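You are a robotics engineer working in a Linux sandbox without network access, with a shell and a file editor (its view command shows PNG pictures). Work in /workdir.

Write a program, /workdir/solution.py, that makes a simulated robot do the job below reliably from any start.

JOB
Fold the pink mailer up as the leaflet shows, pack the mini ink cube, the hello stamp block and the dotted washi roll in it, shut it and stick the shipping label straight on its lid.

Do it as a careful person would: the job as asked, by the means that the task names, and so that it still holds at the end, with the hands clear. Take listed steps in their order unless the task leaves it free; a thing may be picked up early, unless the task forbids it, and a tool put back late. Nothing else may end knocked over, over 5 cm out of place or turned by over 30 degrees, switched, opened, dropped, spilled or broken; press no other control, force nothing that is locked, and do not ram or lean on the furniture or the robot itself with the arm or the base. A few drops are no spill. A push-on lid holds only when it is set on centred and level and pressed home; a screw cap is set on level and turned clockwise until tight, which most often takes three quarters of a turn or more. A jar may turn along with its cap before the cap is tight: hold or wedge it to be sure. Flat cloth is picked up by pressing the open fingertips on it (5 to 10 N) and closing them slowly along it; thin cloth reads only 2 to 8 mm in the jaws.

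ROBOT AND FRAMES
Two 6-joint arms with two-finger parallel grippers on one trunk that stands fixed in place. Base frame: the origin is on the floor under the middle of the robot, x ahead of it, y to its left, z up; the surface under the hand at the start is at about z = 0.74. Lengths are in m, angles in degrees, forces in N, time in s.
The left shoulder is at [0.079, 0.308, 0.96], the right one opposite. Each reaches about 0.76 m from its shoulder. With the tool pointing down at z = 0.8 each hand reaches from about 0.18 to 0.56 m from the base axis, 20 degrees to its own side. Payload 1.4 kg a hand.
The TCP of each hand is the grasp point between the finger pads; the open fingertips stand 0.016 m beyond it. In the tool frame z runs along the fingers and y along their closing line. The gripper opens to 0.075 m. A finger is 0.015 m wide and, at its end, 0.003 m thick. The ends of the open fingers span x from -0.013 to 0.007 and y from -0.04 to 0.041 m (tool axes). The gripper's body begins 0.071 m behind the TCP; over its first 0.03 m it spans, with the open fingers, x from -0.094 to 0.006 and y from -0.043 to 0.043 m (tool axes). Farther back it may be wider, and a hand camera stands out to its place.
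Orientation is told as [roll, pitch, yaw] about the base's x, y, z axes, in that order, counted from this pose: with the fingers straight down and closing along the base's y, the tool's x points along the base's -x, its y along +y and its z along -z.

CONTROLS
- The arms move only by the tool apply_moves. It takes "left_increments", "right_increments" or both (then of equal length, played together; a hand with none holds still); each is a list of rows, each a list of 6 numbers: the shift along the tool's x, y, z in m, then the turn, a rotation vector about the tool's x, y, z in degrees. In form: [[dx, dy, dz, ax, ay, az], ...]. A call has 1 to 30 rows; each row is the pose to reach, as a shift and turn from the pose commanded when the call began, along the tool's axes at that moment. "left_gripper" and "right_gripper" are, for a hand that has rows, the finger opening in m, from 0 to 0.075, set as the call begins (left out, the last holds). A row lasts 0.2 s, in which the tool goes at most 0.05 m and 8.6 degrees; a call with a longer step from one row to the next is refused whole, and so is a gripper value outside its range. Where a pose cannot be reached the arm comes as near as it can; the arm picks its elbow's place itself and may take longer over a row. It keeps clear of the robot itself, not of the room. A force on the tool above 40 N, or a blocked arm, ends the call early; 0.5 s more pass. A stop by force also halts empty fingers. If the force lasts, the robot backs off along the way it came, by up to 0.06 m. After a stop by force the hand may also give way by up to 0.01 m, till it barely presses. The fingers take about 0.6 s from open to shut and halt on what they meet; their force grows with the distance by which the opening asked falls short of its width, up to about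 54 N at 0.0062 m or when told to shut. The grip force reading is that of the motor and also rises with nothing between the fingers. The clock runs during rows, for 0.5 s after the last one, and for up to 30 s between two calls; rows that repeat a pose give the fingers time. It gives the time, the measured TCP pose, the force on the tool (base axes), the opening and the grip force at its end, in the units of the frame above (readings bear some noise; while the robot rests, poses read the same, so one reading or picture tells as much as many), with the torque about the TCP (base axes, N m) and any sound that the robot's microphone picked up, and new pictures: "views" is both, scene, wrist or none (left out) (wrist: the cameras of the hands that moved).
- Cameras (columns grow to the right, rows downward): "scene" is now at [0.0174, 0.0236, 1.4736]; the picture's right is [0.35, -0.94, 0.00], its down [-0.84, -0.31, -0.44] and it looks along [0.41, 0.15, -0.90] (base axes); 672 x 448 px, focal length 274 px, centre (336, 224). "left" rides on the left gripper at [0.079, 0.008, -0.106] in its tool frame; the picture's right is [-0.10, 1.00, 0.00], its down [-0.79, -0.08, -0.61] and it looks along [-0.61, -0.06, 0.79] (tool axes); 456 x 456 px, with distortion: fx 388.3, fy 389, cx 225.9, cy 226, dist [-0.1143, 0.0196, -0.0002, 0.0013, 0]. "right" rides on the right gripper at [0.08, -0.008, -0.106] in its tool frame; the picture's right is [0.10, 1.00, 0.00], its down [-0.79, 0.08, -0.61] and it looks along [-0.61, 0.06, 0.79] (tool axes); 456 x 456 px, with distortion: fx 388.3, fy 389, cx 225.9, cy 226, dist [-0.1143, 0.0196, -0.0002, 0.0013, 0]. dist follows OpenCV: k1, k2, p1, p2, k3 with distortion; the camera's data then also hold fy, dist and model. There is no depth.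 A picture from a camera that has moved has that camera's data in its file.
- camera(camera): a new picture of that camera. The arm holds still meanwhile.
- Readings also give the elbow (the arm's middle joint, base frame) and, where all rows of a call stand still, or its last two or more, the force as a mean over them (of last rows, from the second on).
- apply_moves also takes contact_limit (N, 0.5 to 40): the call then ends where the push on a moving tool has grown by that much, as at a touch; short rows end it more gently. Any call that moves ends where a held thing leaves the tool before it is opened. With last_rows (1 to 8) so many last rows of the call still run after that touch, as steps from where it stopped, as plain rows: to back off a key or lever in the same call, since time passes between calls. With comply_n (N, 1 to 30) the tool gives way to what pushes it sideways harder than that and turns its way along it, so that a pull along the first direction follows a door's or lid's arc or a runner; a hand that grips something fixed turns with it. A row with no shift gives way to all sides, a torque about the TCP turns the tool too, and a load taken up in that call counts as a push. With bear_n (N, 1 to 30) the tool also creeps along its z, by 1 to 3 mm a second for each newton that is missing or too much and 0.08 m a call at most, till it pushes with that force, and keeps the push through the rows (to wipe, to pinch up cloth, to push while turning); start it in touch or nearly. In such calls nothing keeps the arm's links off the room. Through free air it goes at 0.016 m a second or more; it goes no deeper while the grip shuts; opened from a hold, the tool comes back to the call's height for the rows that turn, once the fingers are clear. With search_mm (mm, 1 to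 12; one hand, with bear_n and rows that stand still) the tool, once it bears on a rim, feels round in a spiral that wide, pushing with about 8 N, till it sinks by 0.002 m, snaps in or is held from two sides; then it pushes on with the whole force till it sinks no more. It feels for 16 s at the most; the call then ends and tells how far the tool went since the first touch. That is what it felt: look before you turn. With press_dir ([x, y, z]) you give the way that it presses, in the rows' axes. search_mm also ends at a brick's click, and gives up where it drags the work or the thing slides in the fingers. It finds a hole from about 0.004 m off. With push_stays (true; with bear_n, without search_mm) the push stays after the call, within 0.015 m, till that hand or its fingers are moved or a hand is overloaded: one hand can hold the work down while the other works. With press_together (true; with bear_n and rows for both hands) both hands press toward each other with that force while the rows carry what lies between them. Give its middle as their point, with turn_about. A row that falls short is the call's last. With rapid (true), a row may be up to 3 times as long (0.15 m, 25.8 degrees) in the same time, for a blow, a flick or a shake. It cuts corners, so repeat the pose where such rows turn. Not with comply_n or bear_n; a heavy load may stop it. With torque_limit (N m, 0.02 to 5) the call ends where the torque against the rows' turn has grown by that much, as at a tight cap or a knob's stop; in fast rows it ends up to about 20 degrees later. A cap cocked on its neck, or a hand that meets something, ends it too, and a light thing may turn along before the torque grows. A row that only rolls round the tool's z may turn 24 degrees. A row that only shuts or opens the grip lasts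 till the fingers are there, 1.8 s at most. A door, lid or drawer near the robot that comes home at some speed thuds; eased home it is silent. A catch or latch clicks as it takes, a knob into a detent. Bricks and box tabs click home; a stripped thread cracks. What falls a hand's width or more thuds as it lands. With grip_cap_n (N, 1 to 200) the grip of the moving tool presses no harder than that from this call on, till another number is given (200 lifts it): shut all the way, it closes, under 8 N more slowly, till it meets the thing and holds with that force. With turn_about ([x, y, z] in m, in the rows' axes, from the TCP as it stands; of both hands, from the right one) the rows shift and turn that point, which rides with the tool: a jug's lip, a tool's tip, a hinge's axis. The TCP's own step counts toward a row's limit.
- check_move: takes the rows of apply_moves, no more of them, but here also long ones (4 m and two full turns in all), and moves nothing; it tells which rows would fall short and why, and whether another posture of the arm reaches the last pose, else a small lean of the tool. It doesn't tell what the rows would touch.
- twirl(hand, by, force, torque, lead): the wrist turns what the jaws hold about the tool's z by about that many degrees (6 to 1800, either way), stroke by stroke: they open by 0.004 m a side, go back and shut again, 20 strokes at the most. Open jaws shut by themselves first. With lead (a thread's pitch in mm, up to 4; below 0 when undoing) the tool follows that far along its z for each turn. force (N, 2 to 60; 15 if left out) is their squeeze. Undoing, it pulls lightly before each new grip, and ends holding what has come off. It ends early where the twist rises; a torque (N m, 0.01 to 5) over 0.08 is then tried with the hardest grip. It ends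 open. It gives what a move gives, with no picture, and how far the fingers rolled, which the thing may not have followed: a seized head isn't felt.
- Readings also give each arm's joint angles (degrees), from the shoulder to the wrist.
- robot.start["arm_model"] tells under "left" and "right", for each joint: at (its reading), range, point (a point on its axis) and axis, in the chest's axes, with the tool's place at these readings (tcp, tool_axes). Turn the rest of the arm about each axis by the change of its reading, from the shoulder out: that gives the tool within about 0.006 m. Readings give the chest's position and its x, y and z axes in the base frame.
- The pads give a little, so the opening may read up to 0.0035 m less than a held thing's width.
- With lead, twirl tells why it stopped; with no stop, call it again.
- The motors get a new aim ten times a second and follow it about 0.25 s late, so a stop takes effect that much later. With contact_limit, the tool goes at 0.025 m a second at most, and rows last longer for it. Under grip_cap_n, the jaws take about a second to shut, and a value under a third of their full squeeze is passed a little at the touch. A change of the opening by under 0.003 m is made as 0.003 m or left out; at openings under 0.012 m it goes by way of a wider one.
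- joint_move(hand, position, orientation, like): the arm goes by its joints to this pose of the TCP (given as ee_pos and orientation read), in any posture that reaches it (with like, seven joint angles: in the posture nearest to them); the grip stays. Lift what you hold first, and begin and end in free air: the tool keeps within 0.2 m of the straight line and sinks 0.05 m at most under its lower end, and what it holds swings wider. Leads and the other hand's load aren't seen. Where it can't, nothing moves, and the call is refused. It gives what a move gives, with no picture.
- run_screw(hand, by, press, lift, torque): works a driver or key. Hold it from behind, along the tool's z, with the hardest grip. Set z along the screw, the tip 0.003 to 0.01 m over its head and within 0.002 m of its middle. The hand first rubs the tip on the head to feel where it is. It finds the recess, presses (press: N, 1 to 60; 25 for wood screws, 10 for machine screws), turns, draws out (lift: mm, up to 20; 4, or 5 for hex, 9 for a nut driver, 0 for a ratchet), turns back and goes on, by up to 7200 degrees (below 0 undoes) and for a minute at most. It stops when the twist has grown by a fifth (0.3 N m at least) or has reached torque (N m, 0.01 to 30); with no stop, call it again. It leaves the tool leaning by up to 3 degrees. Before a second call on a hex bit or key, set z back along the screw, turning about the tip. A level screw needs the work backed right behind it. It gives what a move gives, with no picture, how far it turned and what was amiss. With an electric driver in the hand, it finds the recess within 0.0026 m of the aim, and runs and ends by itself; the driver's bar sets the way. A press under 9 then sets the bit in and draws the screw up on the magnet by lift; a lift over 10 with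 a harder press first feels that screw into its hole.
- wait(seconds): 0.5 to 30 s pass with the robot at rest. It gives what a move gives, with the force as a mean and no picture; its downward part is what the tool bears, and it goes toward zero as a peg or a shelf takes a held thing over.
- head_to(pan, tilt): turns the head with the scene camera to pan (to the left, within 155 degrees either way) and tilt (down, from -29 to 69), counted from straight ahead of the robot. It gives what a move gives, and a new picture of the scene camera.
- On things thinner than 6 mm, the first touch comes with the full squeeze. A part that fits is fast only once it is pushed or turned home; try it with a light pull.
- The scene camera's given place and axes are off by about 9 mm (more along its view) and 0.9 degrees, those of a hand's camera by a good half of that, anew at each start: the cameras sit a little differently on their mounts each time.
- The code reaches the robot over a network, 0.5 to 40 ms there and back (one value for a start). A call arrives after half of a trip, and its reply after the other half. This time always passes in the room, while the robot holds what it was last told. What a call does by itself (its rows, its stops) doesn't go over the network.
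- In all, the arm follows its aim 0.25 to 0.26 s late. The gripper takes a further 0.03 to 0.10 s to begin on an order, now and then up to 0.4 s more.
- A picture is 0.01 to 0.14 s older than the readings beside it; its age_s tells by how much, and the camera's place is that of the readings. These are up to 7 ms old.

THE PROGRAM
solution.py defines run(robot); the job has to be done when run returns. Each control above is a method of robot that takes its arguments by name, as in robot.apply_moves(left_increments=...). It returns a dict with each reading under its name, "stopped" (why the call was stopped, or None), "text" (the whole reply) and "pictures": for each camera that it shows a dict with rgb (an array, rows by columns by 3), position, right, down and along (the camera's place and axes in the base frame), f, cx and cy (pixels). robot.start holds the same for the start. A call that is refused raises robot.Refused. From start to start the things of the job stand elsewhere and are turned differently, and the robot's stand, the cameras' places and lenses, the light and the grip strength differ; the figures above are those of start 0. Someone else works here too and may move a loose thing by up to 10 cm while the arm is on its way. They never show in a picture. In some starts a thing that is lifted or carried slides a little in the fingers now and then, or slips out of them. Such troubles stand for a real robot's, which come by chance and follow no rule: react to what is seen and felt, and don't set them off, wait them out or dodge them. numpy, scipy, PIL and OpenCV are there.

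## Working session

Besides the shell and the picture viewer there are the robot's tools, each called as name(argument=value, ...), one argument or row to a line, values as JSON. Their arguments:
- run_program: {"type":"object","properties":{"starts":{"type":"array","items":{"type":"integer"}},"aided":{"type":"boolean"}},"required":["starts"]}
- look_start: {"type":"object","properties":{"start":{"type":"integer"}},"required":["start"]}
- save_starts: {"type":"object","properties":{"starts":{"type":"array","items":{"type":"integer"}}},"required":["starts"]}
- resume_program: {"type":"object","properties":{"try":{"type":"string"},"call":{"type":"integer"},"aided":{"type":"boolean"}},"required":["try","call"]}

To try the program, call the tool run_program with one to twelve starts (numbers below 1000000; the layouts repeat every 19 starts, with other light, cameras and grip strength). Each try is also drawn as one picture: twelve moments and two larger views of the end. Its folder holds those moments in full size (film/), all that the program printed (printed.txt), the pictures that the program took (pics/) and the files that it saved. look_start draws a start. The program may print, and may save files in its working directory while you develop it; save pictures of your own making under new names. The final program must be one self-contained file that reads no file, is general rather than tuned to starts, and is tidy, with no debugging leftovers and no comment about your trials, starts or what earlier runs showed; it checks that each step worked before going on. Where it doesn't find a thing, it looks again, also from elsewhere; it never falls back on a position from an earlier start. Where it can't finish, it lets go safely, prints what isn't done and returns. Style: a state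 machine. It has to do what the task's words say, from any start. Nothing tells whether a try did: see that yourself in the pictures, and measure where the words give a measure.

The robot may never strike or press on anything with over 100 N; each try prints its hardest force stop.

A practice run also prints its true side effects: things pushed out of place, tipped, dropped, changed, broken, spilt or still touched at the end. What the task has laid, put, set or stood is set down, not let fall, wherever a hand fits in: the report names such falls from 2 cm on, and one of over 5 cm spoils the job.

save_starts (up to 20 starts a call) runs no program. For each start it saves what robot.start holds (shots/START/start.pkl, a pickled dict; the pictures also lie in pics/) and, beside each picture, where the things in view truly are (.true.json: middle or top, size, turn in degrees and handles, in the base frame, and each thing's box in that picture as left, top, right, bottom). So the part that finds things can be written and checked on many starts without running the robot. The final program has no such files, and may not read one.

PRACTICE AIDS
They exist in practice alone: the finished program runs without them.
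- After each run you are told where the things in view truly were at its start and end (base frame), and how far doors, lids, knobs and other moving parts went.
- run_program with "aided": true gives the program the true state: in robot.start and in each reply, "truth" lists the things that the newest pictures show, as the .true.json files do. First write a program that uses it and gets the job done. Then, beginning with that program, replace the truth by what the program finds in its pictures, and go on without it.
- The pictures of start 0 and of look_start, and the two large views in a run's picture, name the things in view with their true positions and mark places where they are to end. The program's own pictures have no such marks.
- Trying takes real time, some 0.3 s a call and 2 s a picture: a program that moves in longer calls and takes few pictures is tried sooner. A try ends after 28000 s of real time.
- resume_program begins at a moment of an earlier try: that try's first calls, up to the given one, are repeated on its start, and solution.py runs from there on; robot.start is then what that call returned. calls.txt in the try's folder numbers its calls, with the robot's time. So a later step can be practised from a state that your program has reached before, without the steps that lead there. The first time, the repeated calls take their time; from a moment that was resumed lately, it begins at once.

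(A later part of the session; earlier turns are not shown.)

```bash
cd /workdir; cat > dev/kin.py <<'E'
BASE={'left':np.array([.06,.3,.96]),'right':np.array([.06,-.3,.96])}
SIDE={'left':1,'right':-1}
QLIM=np.array([[-148,173],[-88,118],[2,175],[-88,88],[2,178],[-118,118]],float)
L1,L2,L3,A3,L4,L5,OX=.02,.264,float(np.hypot(.245,.06)),float(np.arctan2(.06,.245)),.074,.1662,.0445
def ik(h,p,R):
    x,z=R[:,0],R[:,2]
    w=np.asarray(p)-OX*x-L5*z-BASE[h]
    a=np.arctan2(w[1],w[0]); e=np.array([np.cos(a),np.sin(a),0]); n=np.array([-e[1],e[0],0])
    s5=np.arcsin(np.clip(z@n,-1,1)); t=np.arctan2(z@e,z[2])%(2*np.pi)
    r=w@e-L1-L4*np.sin(t); u=w[2]-L4*np.cos(t); d=np.hypot(r,u)
    c=(d*d-L2*L2-L3*L3)/(2*L2*L3); b=np.arccos(np.clip(c,-1,1))
    q2=np.arctan2(r,u)-np.arctan2(L3*np.sin(b),L2+L3*np.cos(b)); q3=b+A3
    x0=e*np.cos(t)-np.array([0,0,np.sin(t)])
    q6=np.arctan2(np.cross(x0,x)@z,x0@x); s=-SIDE[h]
    q=np.degrees([s*a,q2,q3,t-q2-q3,np.pi/2-s*s5,s*q6])
    m=min((q-QLIM[:,0]).min(),(QLIM[:,1]-q).min(),(L2+L3-d)*1000)
    return q,m
def fk(h,q,full=False):
    q=np.radians(q); s=-SIDE[h]; a=s*q[0]; e=np.array([np.cos(a),np.sin(a),0]); n=np.array([-e[1],e[0],0]); Z=np.array([0,0,1.])
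    f=lambda t:e*np.sin(t)+Z*np.cos(t)
    p2=BASE[h]+L1*e; p3=p2+L2*f(q[1]); p4=p3+L3*f(q[1]+q[2]-A3); t=q[1]+q[2]+q[3]; p5=p4+L4*f(t)
    s5=s*(np.pi/2-q[4]); z=f(t)*np.cos(s5)+n*np.sin(s5); x0=e*np.cos(t)-Z*np.sin(t)
    x=x0*np.cos(s*q[5])+np.cross(z,x0)*np.sin(s*q[5]); R=np.c_[x,np.cross(z,x),z]; p=p5+L5*z+OX*x
    if full: return p,R,np.array([BASE[h],p2,p3,p4,p5,p5]),np.array([s*Z,n,n,n,s*x0,s*z])
    return p,R
E
cat dev/lib0.py dev/kin.py > tmp/t.py; cat >> tmp/t.py <<'E'
L=pickle.load(open('runs/004_start0/log.pkl','rb'))
for o in L[::3]:
  for h in('left','right'):
    q=np.delete(o[h+'_joint angles'],2); p,R=np.array(o[h+'_ee_pos']),rpy(*o[h+'_orientation'])
    print(h,(ik(h,p,R)[0]-q).round(2),((fk(h,q)[0]-p)*1000).round(1))
p,R,P,A=fk(h,q,True)
for i in range(6):
    d=np.zeros(6);d[i]=.01; print(np.round((fk(h,q+d)[0]-p)/np.radians(.01)-np.cross(A[i],p-P[i]),3),end=' ')
E
python3 tmp/t.py;  P=runs/004_start0/pics; ls $P/*right.png | xargs -n1 basename | tr '\n' ' '; dev/mont.py 4 .9 $(ls $P/*right.png | tail -11 | head -8)
```

```text
left [ 0.06  0.1  -0.12  0.05  0.05  0.06] [-0.4  0.  -0. ]
right [-0.07  0.22 -0.36  0.17  0.06 -0.09] [-0.9  0.   0.1]
left [ 0.03  0.12 -0.14  0.05  0.05  0.03] [-0.4 -0.2 -0. ]
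right [-0.04  0.18 -0.23  0.08  0.    0.06] [-0.6 -0.   0.3]
left [ 0.03  0.12 -0.14  0.05  0.05  0.03] [-0.4 -0.2 -0. ]
right [-0.05  0.12 -0.09  0.1  -0.02 -0.08] [-0.2  0.2  0.2]
left [-0.07 -0.04  0.05  0.03  0.02  0.03] [ 0.1 -0.6 -0. ]
right [ 0.07  0.06 -0.15  0.03  0.03  0.  ] [-0.1 -0.4 -0.6]
left [ 0.09  0.04 -0.07  0.06 -0.01  0.1 ] [ 0.3  0.6 -0. ]
right [ 0.07  0.06 -0.15  0.03  0.03  0.  ] [-0.1 -0.4 -0.6]
left [ 0.03  0.07 -0.11  0.03 -0.    0.03] [-0.4  0.2  0. ]
right [ 0.07  0.06 -0.15  0.03  0.03  0.  ] [-0.1 -0.4 -0.6]
[-0. -0.  0.] [-0. -0. -0.] [-0. -0.  0.] [-0. -0.  0.] [-0. -0.  0.] [-0.  0.  0.] 000_right.png 001_right.png 002_right.png 003_right.png 004_right.png 005_right.png 007_right.png 009_right.png 010_right.png 011_right.png 012_right.png 013_right.png 014_right.png 015_right.png 016_right.png 017_right.png 018_right.png 019_right.png (820, 1640, 3)
```

View /workdir/tmp/m.png

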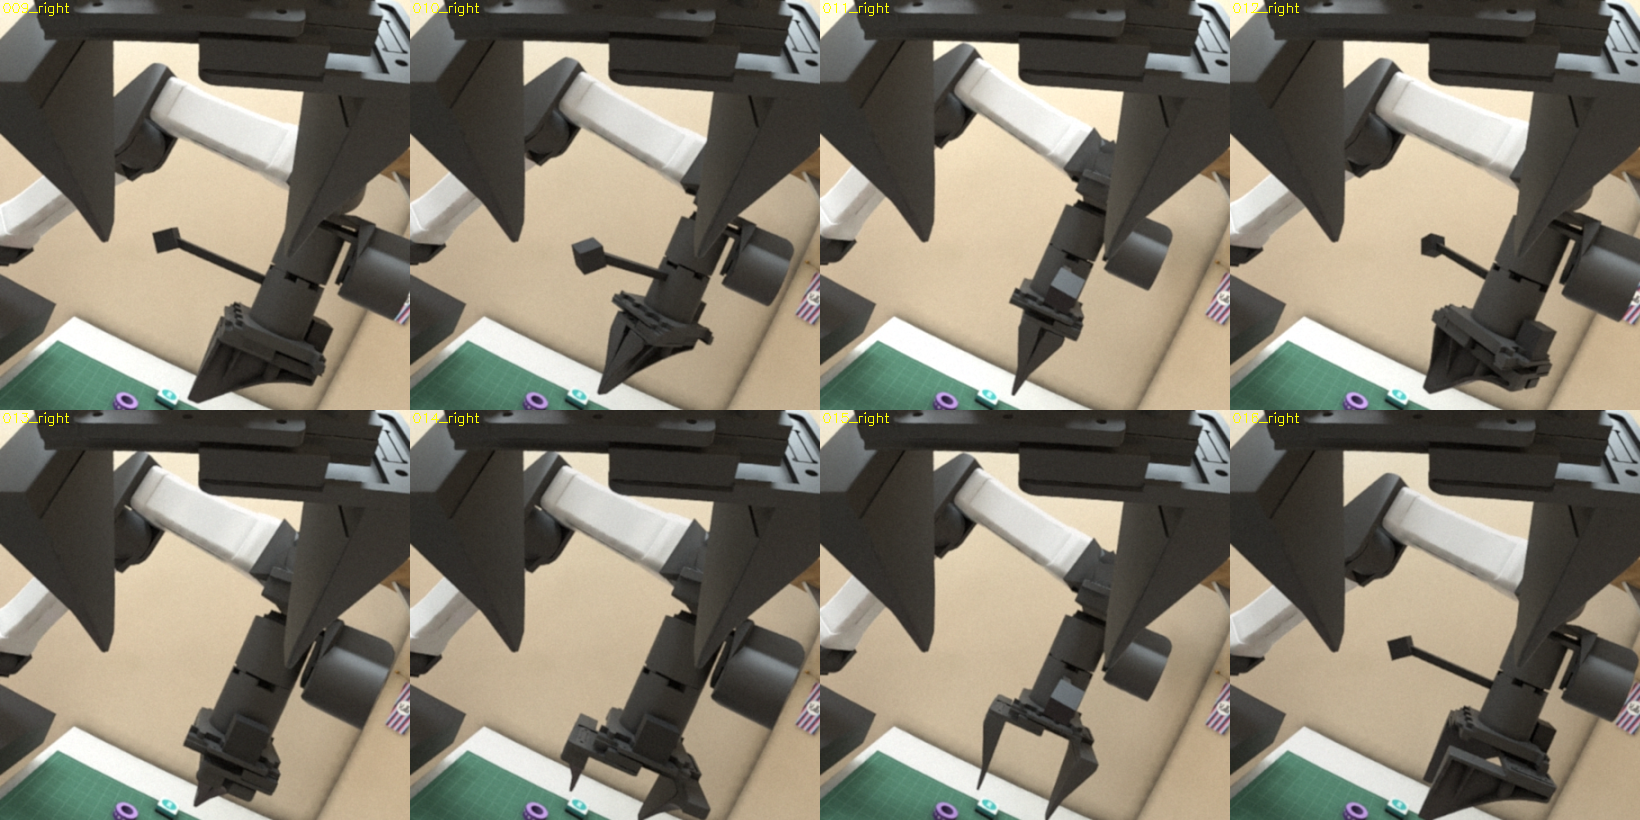

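```bash
cd /workdir; cat dev/lib0.py dev/kin.py > tmp/t.py; cat >> tmp/t.py <<'E'
V=[]
for s in range(19):
  d=pickle.load(open(f'shots/{s}/start.pkl','rb'))
  for h in('left','right'):
    m=d['arm_model'][h]; P=np.array(m['point']); q=np.radians(m['at']); a=-SIDE[h]*q[0]; e=np.array([np.cos(a),np.sin(a),0]); Z=np.array([0,0,1.]); f=lambda t:e*np.sin(t)+Z*np.cos(t)
    T=np.array(m['tool_axes']); t=q[1]+q[3]+q[4]; l4=(P[5]-P[4])@f(t); w=P[4]+l4*f(t)
    V.append([(P[1]-P[0])@e,np.linalg.norm(P[3]-P[1]),(P[4]-P[3])@f(q[1]+q[3]),(P[4]-P[3])@f(q[1]+q[3]-np.pi/2),l4,*(T@(m['tcp']-w))])
print(np.mean(V,0)*1000,np.std(V,0)*1000)
# plate: triangulate not possible from one place; print the edge on planes
d=pickle.load(open('shots/11/start.pkl','rb'))['pictures']['scene']
for px in ([125,272],[548,283],[90,402],[577,417]):
    r=np.array(d['along'])+np.array(d['right'])*(px[0]-d['cx'])/d['f']+np.array(d['down'])*(px[1]-d['cy'])/d['f']
    print([np.round(d['position']+r*(z-d['position'][2])/r[2],3) for z in(.893,.87)])
print({k:v for k,v in d.items() if k!='rgb'})
print([round(pickle.load(open(f'shots/{s}/start.pkl','rb'))['pictures']['scene']['f']) for s in range(19)])
print([round(pickle.load(open(f'shots/{s}/start.pkl','rb'))['pictures']['left']['f']) for s in range(19)])
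for s in range(6):
  d=pickle.load(open(f'shots/{s}/start.pkl','rb'))
  for h in('left','right'):
    c=d['pictures'][h]; R=rpy(*d[h+'_orientation']); print(h,R.T@(np.array(c['position'])-d[h+'_ee_pos']),R.T@c['along'],R.T@c['right'],c['rgb'].shape,c.get('dist'),c.get('model'))
E
python3 tmp/t.py
```

```text
[ 19.9971 263.9957 244.9958  60.0057  73.9999  43.9971  -0.0036 166.302 ] [0.0312 0.0305 0.041  0.049  0.0447 0.0334 0.0428 0.0358]
[array([0.149, 0.425, 0.893]), array([0.154, 0.442, 0.87 ])]
[array([ 0.15 , -0.41 ,  0.893]), array([ 0.156, -0.426,  0.87 ])]
[array([-0.074,  0.415,  0.893]), array([-0.078,  0.431,  0.87 ])]
[array([-0.073, -0.401,  0.893]), array([-0.077, -0.417,  0.87 ])]
{'position': array([0.0174, 0.0018, 1.4704]), 'right': array([ 0.0278, -0.9996,  0.    ]), 'down': array([-0.919 , -0.0256, -0.3934]), 'along': array([ 0.3933,  0.0109, -0.9193]), 'f': 295.6, 'cx': 336.0, 'cy': 224.0, 'age_s': 0.025}
[274, 301, 295, 251, 257, 263, 251, 346, 344, 300, 279, 296, 256, 269, 270, 309, 326, 292, 276]
[388, 388, 388, 388, 388, 388, 388, 388, 388, 388, 388, 388, 388, 388, 388, 388, 388, 388, 388]
left [ 0.0788  0.0074 -0.106 ] [-0.6089 -0.0603  0.7909] [-0.0977  0.9952  0.0006] (456, 456, 3) [-0.1143  0.0196 -0.0002  0.0013  0.    ] radial
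right [ 0.081  -0.0072 -0.1067] [-0.6096  0.0586  0.7905] [0.0974 0.9953 0.0013] (456, 456, 3) [-0.1143  0.0196 -0.0002  0.0013  0.    ] radial
left [ 0.0793  0.0077 -0.1059] [-0.6093 -0.058   0.7909] [-0.0968  0.9953 -0.0016] (456, 456, 3) [-0.1143  0.0196 -0.0002  0.0013  0.    ] radial
right [ 0.0807 -0.0073 -0.1068] [-0.6083  0.0605  0.7914] [ 0.0971  0.9952 -0.0014] (456, 456, 3) [-0.1143  0.0196 -0.0002  0.0013  0.    ] radial
left [ 0.079   0.0072 -0.1057] [-0.609  -0.0602  0.7908] [-0.0982  0.9952  0.0001] (456, 456, 3) [-0.1143  0.0196 -0.0002  0.0013  0.    ] radial
right [ 0.0811 -0.0075 -0.1067] [-0.6089  0.0587  0.791 ] [0.0971 0.9952 0.0008] (456, 456, 3) [-0.1143  0.0196 -0.0002  0.0013  0.    ] radial
left [ 0.0789  0.0075 -0.1057] [-0.61   -0.0606  0.79  ] [-0.097   0.9953  0.0016] (456, 456, 3) [-0.1143  0.0196 -0.0002  0.0013  0.    ] radial
right [ 0.0811 -0.0073 -0.1067] [-0.6094  0.0591  0.7907] [0.097  0.9953 0.0005] (456, 456, 3) [-0.1143  0.0196 -0.0002  0.0013  0.    ] radial
left [ 0.0789  0.0073 -0.1057] [-0.6096 -0.0605  0.7904] [-0.0969  0.9953  0.0015] (456, 456, 3) [-0.1143  0.0196 -0.0002  0.0013  0.    ] radial
right [ 0.0808 -0.0073 -0.107 ] [-0.6088  0.0579  0.7912] [0.097  0.9953 0.0017] (456, 456, 3) [-0.1143  0.0196 -0.0002  0.0013  0.    ] radial
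left [ 0.0789  0.0071 -0.1059] [-0.6111 -0.059   0.7893] [-0.0975  0.9952 -0.001 ] (456, 456, 3) [-0.1143  0.0196 -0.0002  0.0013  0.    ] radial
right [ 0.081  -0.0076 -0.1068] [-0.6111  0.0604  0.7892] [ 0.096   0.9954 -0.002 ] (456, 456, 3) [-0.1143  0.0196 -0.0002  0.0013  0.    ] radial
```

```bash
cd /workdir; sed -i 's/.074,.1662,.0445/.074,.1663,.044/' dev/kin.py; cat dev/lib0.py dev/kin.py > solution.py; cat >> solution.py <<'E'
CAMP={'left':np.array([.079,.0074,-.1058]),'right':np.array([.081,-.0073,-.1068])}
def campose(h,pos,R): return np.array(pos)-R@CAMP[h],R
SEQ=[dict(left=([.3,.43,.97],rpy(0,0,0)),right=([.33,-.02,.88],rpy(0,10,0))),
 dict(right=([.36,-.03,.80],rpy(0,25,0))),
 dict(right=([.30,.0,.80],rpy(5,25,0))),
 dict(right=([.30,.08,.80],rpy(15,15,0))),
 dict(right=([.43,.0,.80],rpy(15,10,0))),
 dict(right=([.5,.03,.80],rpy(15,0,0))),
 dict(right=([.56,.08,.80],rpy(20,-10,0))),
 dict(right=([.45,-.08,.9],rpy(0,-10,0))),
 dict(right=campose('right',[.36,-.1,.95],rpy(0,-45,84))),
 dict(left=([.35,.1,.92],rpy(0,0,0)),lg=0.),
 dict(left=([.36,.1,.92],rpy(0,0,45))),
 dict(left=([.36,.1,.92],rpy(0,0,80))),
 dict(left=([.36,.1,.92],rpy(0,0,80)),lg=.075),
 dict(left=([.36,.15,.92],rpy(0,0,-90))),
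 dict(left=([.36,.15,.92],rpy(0,0,-90)),lg=0),
 dict(left=([.36,.14,.92],rpy(0,0,-45))),
 dict(left=([.36,.14,.92],rpy(0,0,-135))),
 dict(left=([.36,.3,.83],rpy(0,0,0))),
 dict(left=([.36,.3,.83],rpy(0,0,90))),
 dict(left=([.36,.3,.83],rpy(0,0,-90)),lg=.075),
]
if __name__=='__main__':
    for s in SEQ: print([(h,ik(h,*s[h])) for h in('left','right') if h in s])
def run(robot):
    b=Bot(robot); L=[]
    for s in SEQ:
        s.setdefault('right',b.cmd['right'])
        o=b.go(**s,views='wrist',hold=2); L.append(o); print([o[k] for k in o if 'reach' in k],end='')
    pickle.dump(L,open('log.pkl','wb'))
E
python3 solution.py
```

```text
[('left', (array([-24.5958,   8.7856,  97.3843,  73.8302,  90.    , -24.5958]), np.float64(14.169821739377696))), ('right', (array([39.2905, 43.9486, 69.0785, 74.7439, 83.6868, 38.8613]), np.float64(13.256116584994942)))]
[('right', (array([33.3562, 71.0323, 42.9431, 87.3051, 76.5632, 30.8205]), np.float64(0.6948549630131424)))]
[('right', (array([39.2139, 57.1162, 70.2265, 69.3703, 70.5067, 37.4323]), np.float64(18.629721362140202)))]
[('right', (array([46.1165, 54.0487, 72.3845, 52.7534, 68.9244, 48.2537]), np.float64(35.24659414416072)))]
[('right', (array([30.2154, 66.7804, 45.9989, 68.1055, 72.0572, 31.3956]), np.float64(19.894521768803244)))]
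[('right', (array([30.6632, 82.0958, 13.7608, 76.3621, 77.1364, 31.5418]), np.float64(-21.523247520504608)))]
[('right', (array([32.0453, 82.7874, 13.7608, 64.3888, 78.2684, 32.2542]), np.float64(-53.08335924848051)))]
[('right', (array([28.5437, 42.1313, 64.1841, 64.8797, 94.7595, 28.177 ]), np.float64(23.120294742435462)))]
[('right', (array([ 39.6736,  17.9542, 102.0361,  24.4309,  60.3904, -34.6318]), np.float64(58.39039069810099)))]
[('left', (array([30.9133, 26.9178, 84.8413, 68.2409, 90.    , 30.9133]), np.float64(19.75906719986864)))]
[('left', (array([27.0243, 22.9883, 90.5266, 66.4851, 90.    , 72.0243]), np.float64(21.514861499868772)))]
[('left', (array([ 26.9878,  17.2692,  98.3419,  64.3889,  90.    , 106.9878]), np.float64(11.01215738928336)))]
[('left', (array([ 26.9878,  17.2692,  98.3419,  64.3889,  90.    , 106.9878]), np.float64(11.01215738928336)))]
[('left', (array([ 32.8894,  19.8479,  94.887 ,  65.2651,  90.    , -57.1106]), np.float64(22.734872348816396)))]
[('left', (array([ 32.8894,  19.8479,  94.887 ,  65.2651,  90.    , -57.1106]), np.float64(22.734872348816396)))]
[('left', (array([ 29.9928,  25.3409,  87.1528,  67.5063,  90.    , -15.0072]), np.float64(20.4937041391278)))]
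[('left', (array([ 35.4035,  14.0086, 102.544 ,  63.4474,  90.    , -99.5965]), np.float64(18.403459998233274)))]
[('left', (array([ -0.    ,  24.1854, 110.7383,  45.0763,  90.    ,  -0.    ]), np.float64(42.92365751997223)))]
[('left', (array([ -8.3439,  16.5608, 121.6665,  41.7727,  90.    ,  81.6561]), np.float64(36.3438915840331)))]
[('left', (array([  8.3439,  16.5608, 121.6665,  41.7727,  90.    , -81.6561]), np.float64(36.3438915840331)))]
```

```bash
cd /workdir; sed -i 's/dict(right=(\[.36,-.03,.80\],rpy(0,25,0)))/dict(right=([.34,-.04,.80],rpy(0,20,0)))/; s/\[.5,.03,.80\],rpy(15,0,0)/[.48,.03,.80],rpy(22,-2,0)/; s/\[.56,.08,.80\],rpy(20,-10,0)/[.55,.08,.80],rpy(30,-20,0)/' solution.py; python3 solution.py | cut -c1-120 | head -8
```

```text
[('left', (array([-24.5958,   8.7856,  97.3843,  73.8302,  90.    , -24.5958]), np.float64(14.169821739377696))), ('righ
[('right', (array([34.5055, 57.9687, 66.1909, 72.5364, 78.8283, 32.8611]), np.float64(15.463609057255596)))]
[('right', (array([39.2139, 57.1162, 70.2265, 69.3703, 70.5067, 37.4323]), np.float64(18.629721362140202)))]
[('right', (array([46.1165, 54.0487, 72.3845, 52.7534, 68.9244, 48.2537]), np.float64(35.24659414416072)))]
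[('right', (array([30.2154, 66.7804, 45.9989, 68.1055, 72.0572, 31.3956]), np.float64(19.894521768803244)))]
[('right', (array([30.2742, 67.595 , 43.669 , 55.5676, 72.1091, 31.9672]), np.float64(17.474304075407897)))]
[('right', (array([31.623 , 74.8922, 32.4763, 40.3355, 74.3088, 30.7824]), np.float64(6.866355380052647)))]
[('right', (array([28.5437, 42.1313, 64.1841, 64.8797, 94.7595, 28.177 ]), np.float64(23.120294742435462)))]
```

run_program(
  starts=[0],
)

```text
start 0: the program ran to its end; ended at 53 s after 20 calls; force stops 0; side effects: none; picture: runs/005_start0/film.png
truly, at the start (base frame, m): pink mailer middle [0.348, 0.098, 0.75], turned -86.0 degrees; mini ink cube middle [0.437, 0.487, 0.758], turned -99.0 degrees; pink mailer inside top [0.352, 0.098, 0.752], turned -86.0 degrees; hello stamp block middle [0.502, 0.32, 0.758], turned 161.0 degrees; dotted washi roll middle [0.361, 0.406, 0.757], turned 118.0 degrees; shipping label middle [0.397, -0.196, 0.824], turned -90.0 degrees; pink mailer right front ear middle [0.279, -0.01, 0.75], turned to -0.0 degrees (shut 90.0, open 0.0); pink mailer front wall middle [0.271, 0.092, 0.75], turned to 0.0 degrees (shut 90.0, open 0.0); pink mailer right outer wall middle [0.356, -0.012, 0.75], turned to 0.0 degrees (shut 90.0, open 0.0); pink mailer right wall top middle [0.359, -0.041, 0.75], turned to -0.0 degrees (shut 90.0, open 0.0); pink mailer right inner wall middle [0.361, -0.07, 0.75], turned to -0.0 degrees (shut 90.0, open 0.0); pink mailer right back ear middle [0.432, 0.002, 0.75], turned to 0.0 degrees (shut 90.0, open 0.0); pink mailer left inner wall middle [0.336, 0.266, 0.75], turned to -0.0 degrees (shut 90.0, open 0.0); green project mat middle [0.382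, 0.119, 0.744], turned -90.0 degrees; pink mailer back wall middle [0.426, 0.104, 0.75], turned to -0.0 degrees (shut 90.0, open 0.0); pink mailer left front ear middle [0.264, 0.194, 0.75], turned to -0.0 degrees (shut 90.0, open 0.0)
truly, at the end (base frame, m): pink mailer middle [0.348, 0.098, 0.75], turned -86.0 degrees; mini ink cube middle [0.437, 0.487, 0.758], turned -99.0 degrees; pink mailer inside top [0.352, 0.098, 0.752], turned -86.0 degrees; hello stamp block middle [0.502, 0.32, 0.758], turned 161.0 degrees; dotted washi roll middle [0.361, 0.406, 0.757], turned 118.0 degrees; shipping label middle [0.397, -0.196, 0.824], turned -90.0 degrees; pink mailer left inner wall middle [0.336, 0.266, 0.75], turned to -0.0 degrees (shut 90.0, open 0.0); pink mailer left wall top middle [0.338, 0.237, 0.75], turned to -0.0 degrees (shut 90.0, open 0.0); pink mailer left outer wall middle [0.34, 0.208, 0.75], turned to 0.0 degrees (shut 90.0, open 0.0); pink mailer left back ear middle [0.417, 0.206, 0.75], turned to 0.0 degrees (shut 90.0, open 0.0); pink mailer left front ear middle [0.264, 0.194, 0.75], turned to -0.0 degrees (shut 90.0, open 0.0); pink mailer right outer wall middle [0.356, -0.012, 0.75], turned to 0.0 degrees (shut 90.0, open 0.0); pink mailer left lid wing middle [0.496, 0.2, 0.75], turned to 0.0 degrees (shut 90.0, open 0.0); pink mailer right wall top middle [0.359, -0.041, 0.75], turned to -0.0 degrees (shut 90.0, open 0.0); pink mailer right back ear middle [0.432, 0.002, 0.75], turned to 0.0 degrees (shut 90.0, open 0.0); pink mailer right front ear middle [0.279, -0.01, 0.75], turned to -0.0 degrees (shut 90.0, open 0.0)
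truly, parts that move: pink mailer right front ear turns from 90 (shut) to 0 (open) degrees: -0 at the start, -0 to -0 on the way, -0 at the end; pink mailer front wall turns from 90 (shut) to 0 (open) degrees: 0 at the start, 0 to 0 on the way, 0 at the end; pink mailer right outer wall turns from 90 (shut) to 0 (open) degrees: 0 at the start, 0 to 0 on the way, 0 at the end; pink mailer right wall top turns from 90 (shut) to 0 (open) degrees: -0 at the start, -0 to -0 on the way, -0 at the end; pink mailer right inner wall turns from 90 (shut) to 0 (open) degrees: -0 at the start, -0 to -0 on the way, -0 at the end; pink mailer right back ear turns from 90 (shut) to 0 (open) degrees: 0 at the start, 0 to 0 on the way, 0 at the end; pink mailer left inner wall turns from 90 (shut) to 0 (open) degrees: -0 at the start, -0 to -0 on the way, -0 at the end; pink mailer back wall turns from 90 (shut) to 0 (open) degrees: -0 at the start, -0 to -0 on the way, -0 at the end
[][][][][][][][][][][][][][][][][][][][]
```

```bash
cd /workdir; P=runs/005_start0/pics; dev/mont.py 4 .9 $(ls $P/*right.png | sed -n '3,6p;8p;11,21p')
```

```text
(1640, 1640, 3)
```

View /workdir/tmp/m.png

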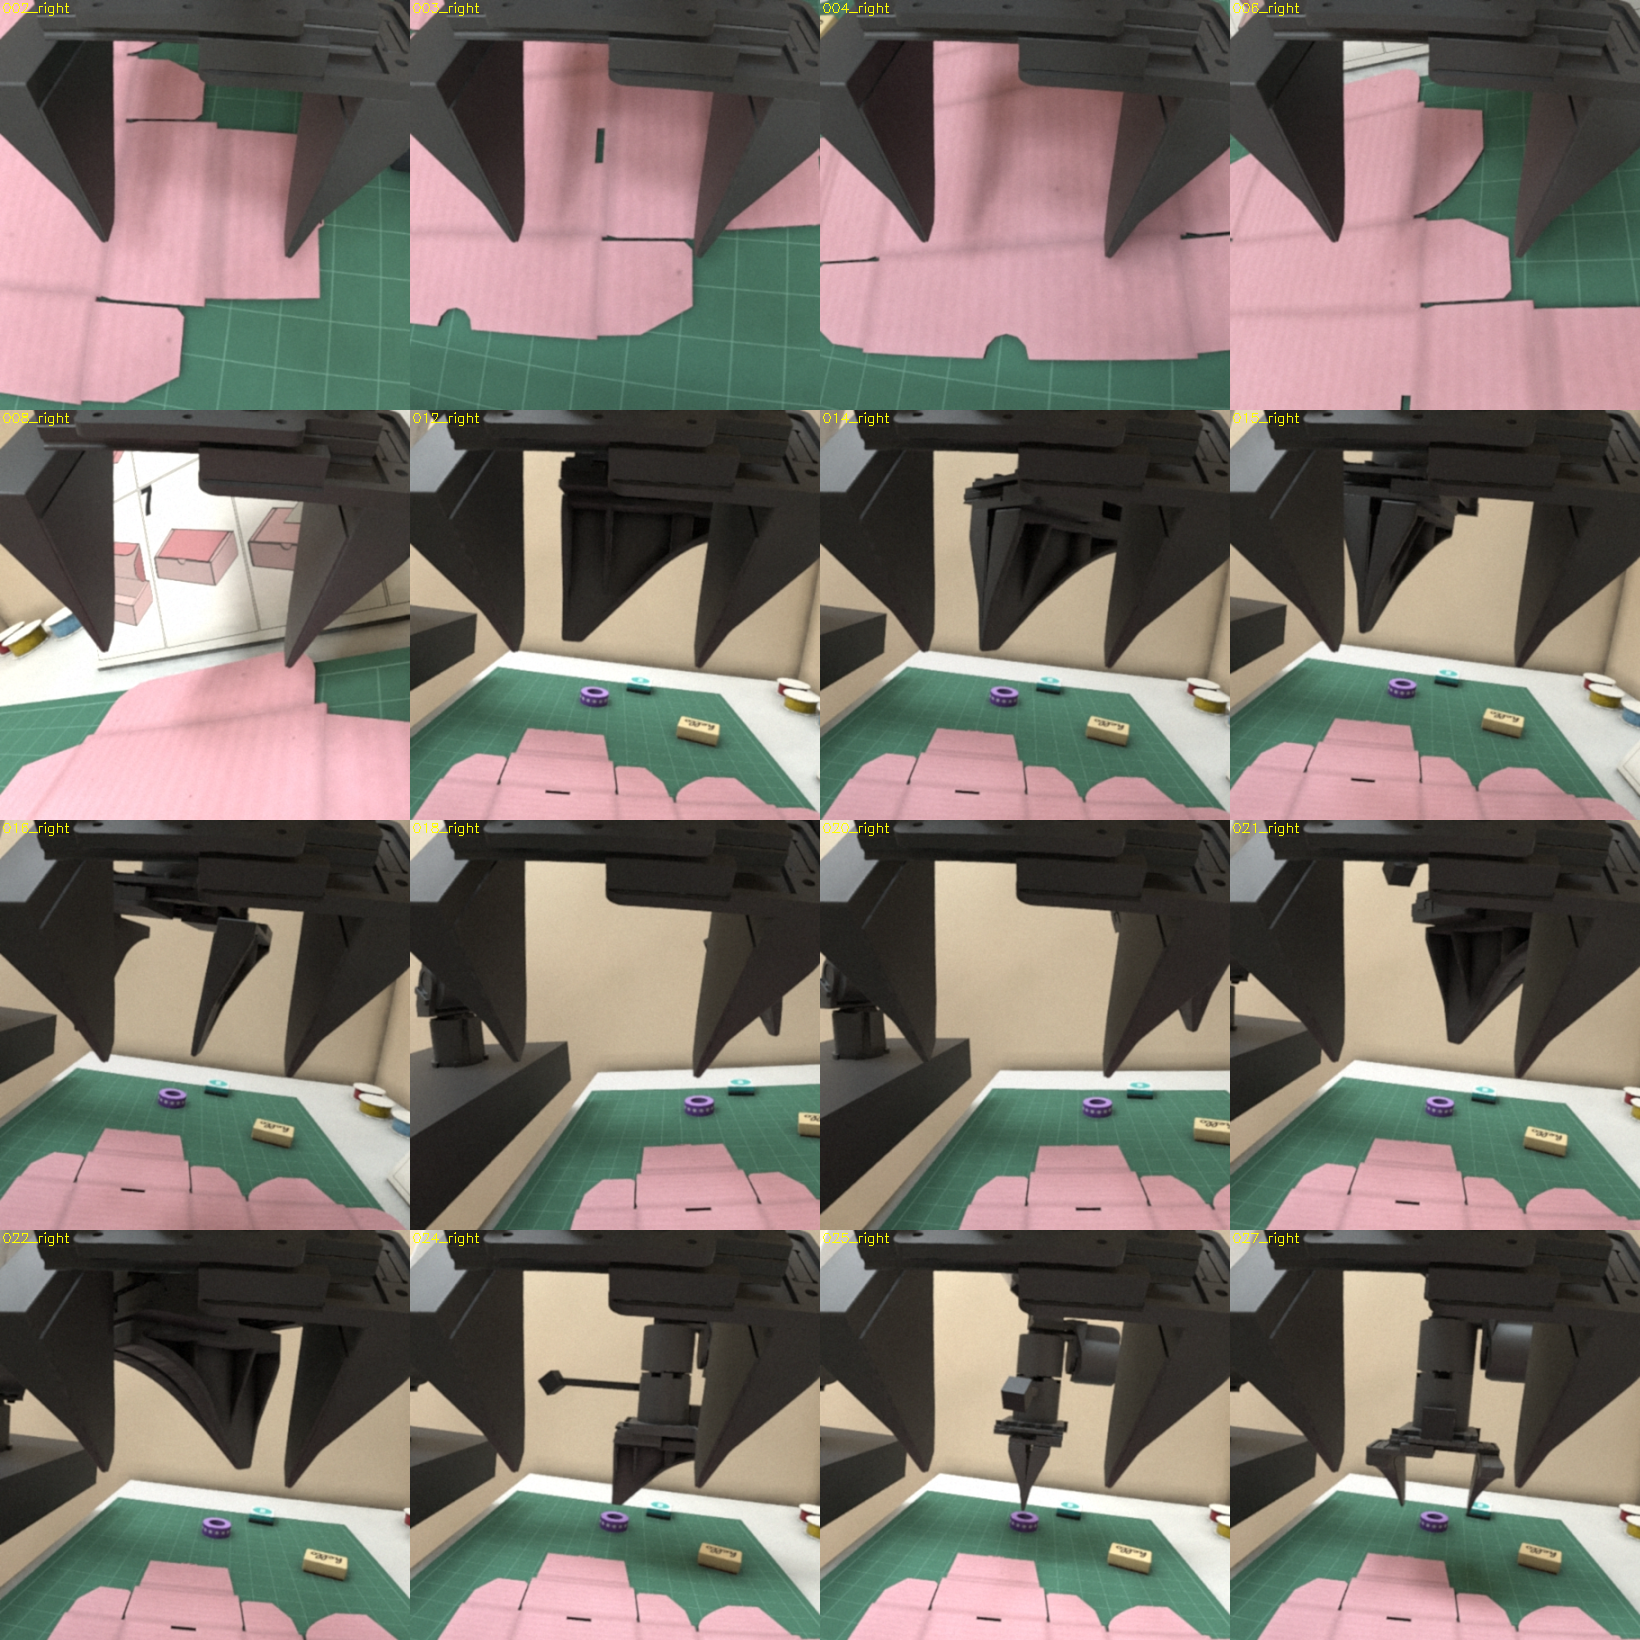

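```bash
cd /workdir; cat > dev/cam0.py <<'E'
def proj(c,P):
    Q=(np.asarray(P,float)-c['position'])@np.array([c['right'],c['down'],c['along']]).T
    x,y=Q[...,0]/Q[...,2],Q[...,1]/Q[...,2]
    if 'dist' in c:
        k1,k2,p1,p2,_=c['dist']; r=x*x+y*y; k=1+k1*r+k2*r*r
        x,y=x*k+2*p1*x*y+p2*(r+2*x*x),y*k+p1*(r+2*y*y)+2*p2*x*y
    return np.stack([c['f']*x+c['cx'],c.get('fy',c['f'])*y+c['cy']],-1)
def rect(c,o,u,v,ur,vr,s,grid=10,gain=1):
    U,V=np.meshgrid(np.arange(ur[0],ur[1],1/s),np.arange(vr[0],vr[1],1/s))
    px=proj(c,o+(U[...,None]*u+V[...,None]*v)/1000).astype(np.float32)
    im=cv2.remap(c['rgb'][...,::-1].copy(),px[...,0],px[...,1],cv2.INTER_CUBIC)
    im=(255*(im/255.)**(1/gain)).astype(np.uint8)
    if grid:
        g=im.copy()
        for a in range(ur[0],ur[1],grid): cv2.line(g,(int((a-ur[0])*s),0),(int((a-ur[0])*s),9999),(255,255,0),1); cv2.putText(im,str(a),(int((a-ur[0])*s)+1,10),0,.35,(0,0,255))
        for a in range(vr[0],vr[1],grid): cv2.line(g,(0,int((a-vr[0])*s)),(9999,int((a-vr[0])*s)),(255,255,0),1); cv2.putText(im,str(a),(0,int((a-vr[0])*s)-1),0,.35,(0,0,255))
        im=cv2.addWeighted(im,.75,g,.25,0)
    return im
E
cat dev/lib0.py dev/kin.py dev/cam0.py > tmp/t.py; cat >> tmp/t.py <<'E'
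L=pickle.load(open('runs/005_start0/log.pkl','rb'))
def tool(o,h='left'): return np.array(o[h+'_ee_pos']),rpy(*o[h+'_orientation'])
p,R=tool(L[9]); a=rect(L[9]['pictures']['right'],p,-R[:,0],R[:,2],(-40,100),(-110,40),4,gain=2)
p,R=tool(L[18]); b=rect(L[18]['pictures']['right'],p,R[:,1],R[:,2],(-70,60),(-110,40),4,gain=2)
p,R=tool(L[19]); c=rect(L[19]['pictures']['right'],p-R[:,0]*.04,-R[:,1],R[:,2],(-80,80),(-110,40),4,gain=2)
p,R=tool(L[17]); d=rect(L[17]['pictures']['right'],p,-R[:,0],R[:,2],(-140,140),(-260,40),2,gain=2,grid=20)
p,R=tool(L[18]); e=rect(L[18]['pictures']['right'],p-R[:,0]*.044,R[:,1],R[:,2],(-120,140),(-260,40),2,gain=2,grid=20)
p,R=tool(L[12]); f=rect(L[12]['pictures']['right'],p+R[:,0]*.005,R[:,1],R[:,2],(-80,80),(-110,40),4,gain=2)
cv2.imwrite('tmp/m.png',np.vstack([np.hstack([a,b,c]),np.hstack([d,e,f])]))
E
python3 tmp/t.py
```

```text
(no output)
```

View /workdir/tmp/m.png

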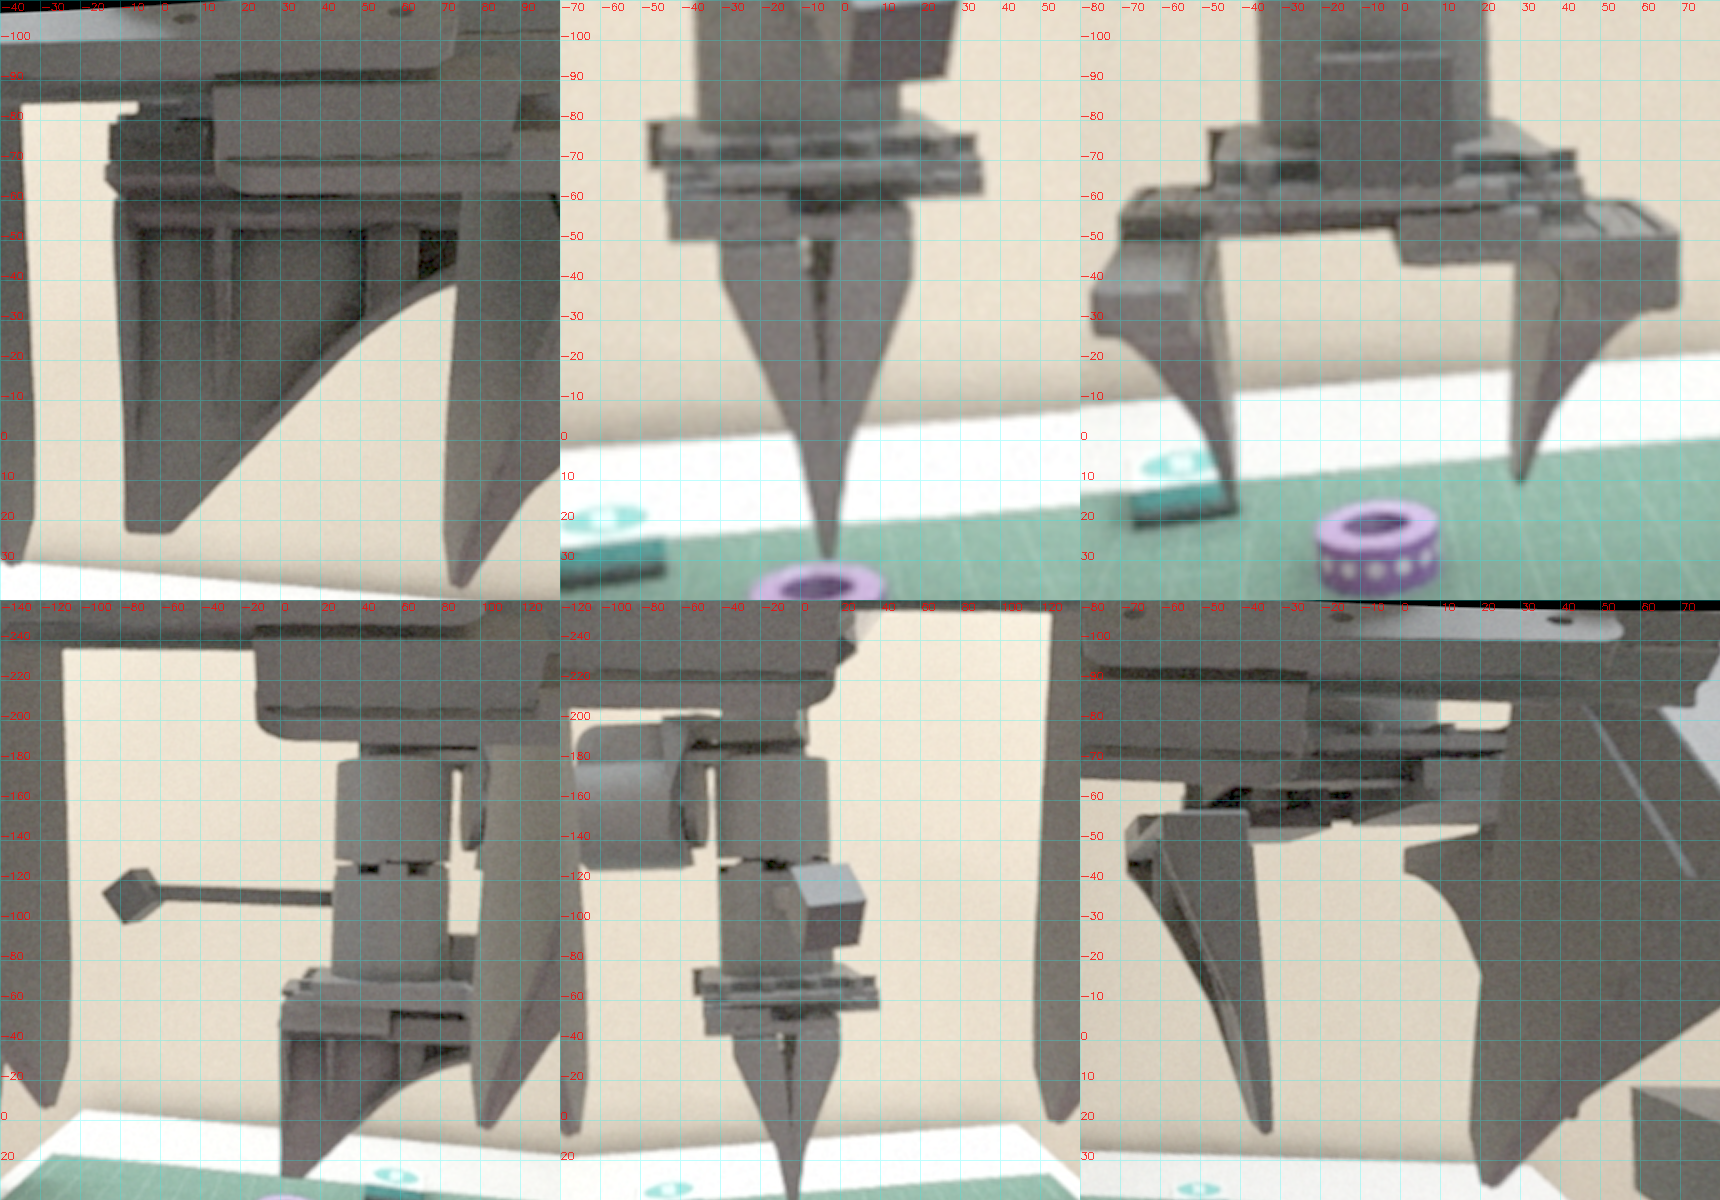

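```bash
cd /workdir; cat dev/lib0.py dev/kin.py dev/cam0.py > tmp/t.py; cat >> tmp/t.py <<'E'
L=pickle.load(open('runs/005_start0/log.pkl','rb'))
a=np.radians(4.15); u=np.array([np.cos(a),np.sin(a),0]); v=np.array([-u[1],u[0],0]); o=np.array([.348,.098,.752])
A=rect(L[1]['pictures']['right'],o,-v,-u,(50,220),(-120,120),3.5,grid=10)
B=rect(L[5]['pictures']['right'],o,-v,-u,(20,150),(-270,-30),3.5,grid=10)
C=rect(L[2]['pictures']['right'],o,-v,-u,(-20,150),(-120,120),3.5,grid=10)
cv2.imwrite('tmp/m.png',np.hstack([A,B,C]))
E
python3 tmp/t.py
```

```text
(no output)
```

View /workdir/tmp/m.png

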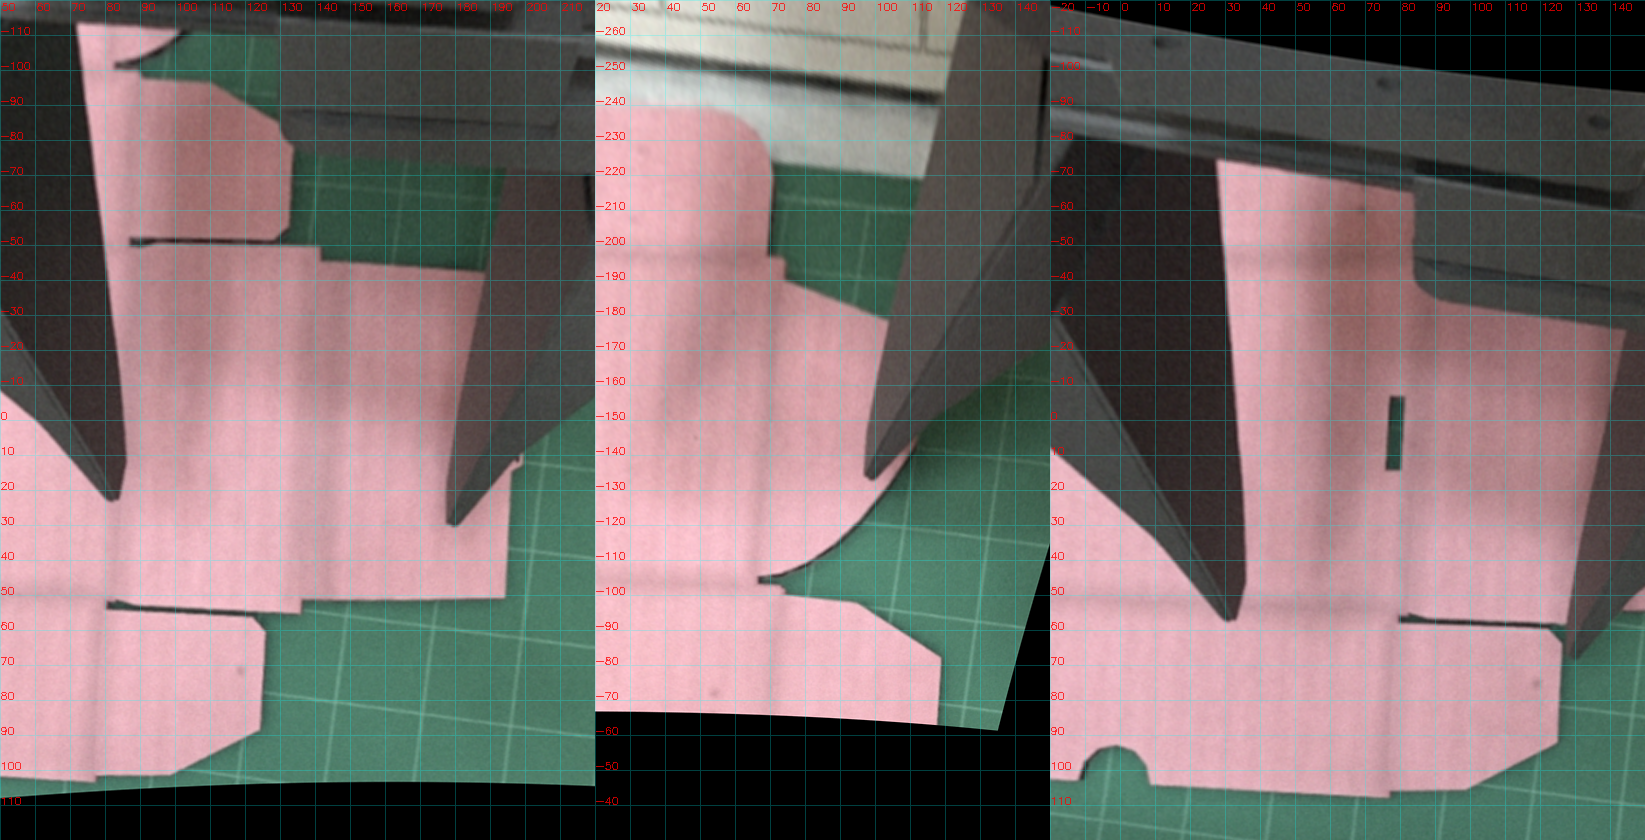

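```bash
cd /workdir; dev/mont.py 3 4 runs/003_start0/pics/003_right.png:0,290,140,430 runs/005_start0/pics/003_right.png:0,310,140,450 runs/005_start0/pics/006_right.png:180,170,320,310 runs/005_start0/pics/002_right.png:270,200,410,340 runs/005_start0/pics/003_right.png:160,120,300,260 runs/005_start0/pics/012_right.png:160,290,330,430
```

```text
(1120, 2040, 3)
```

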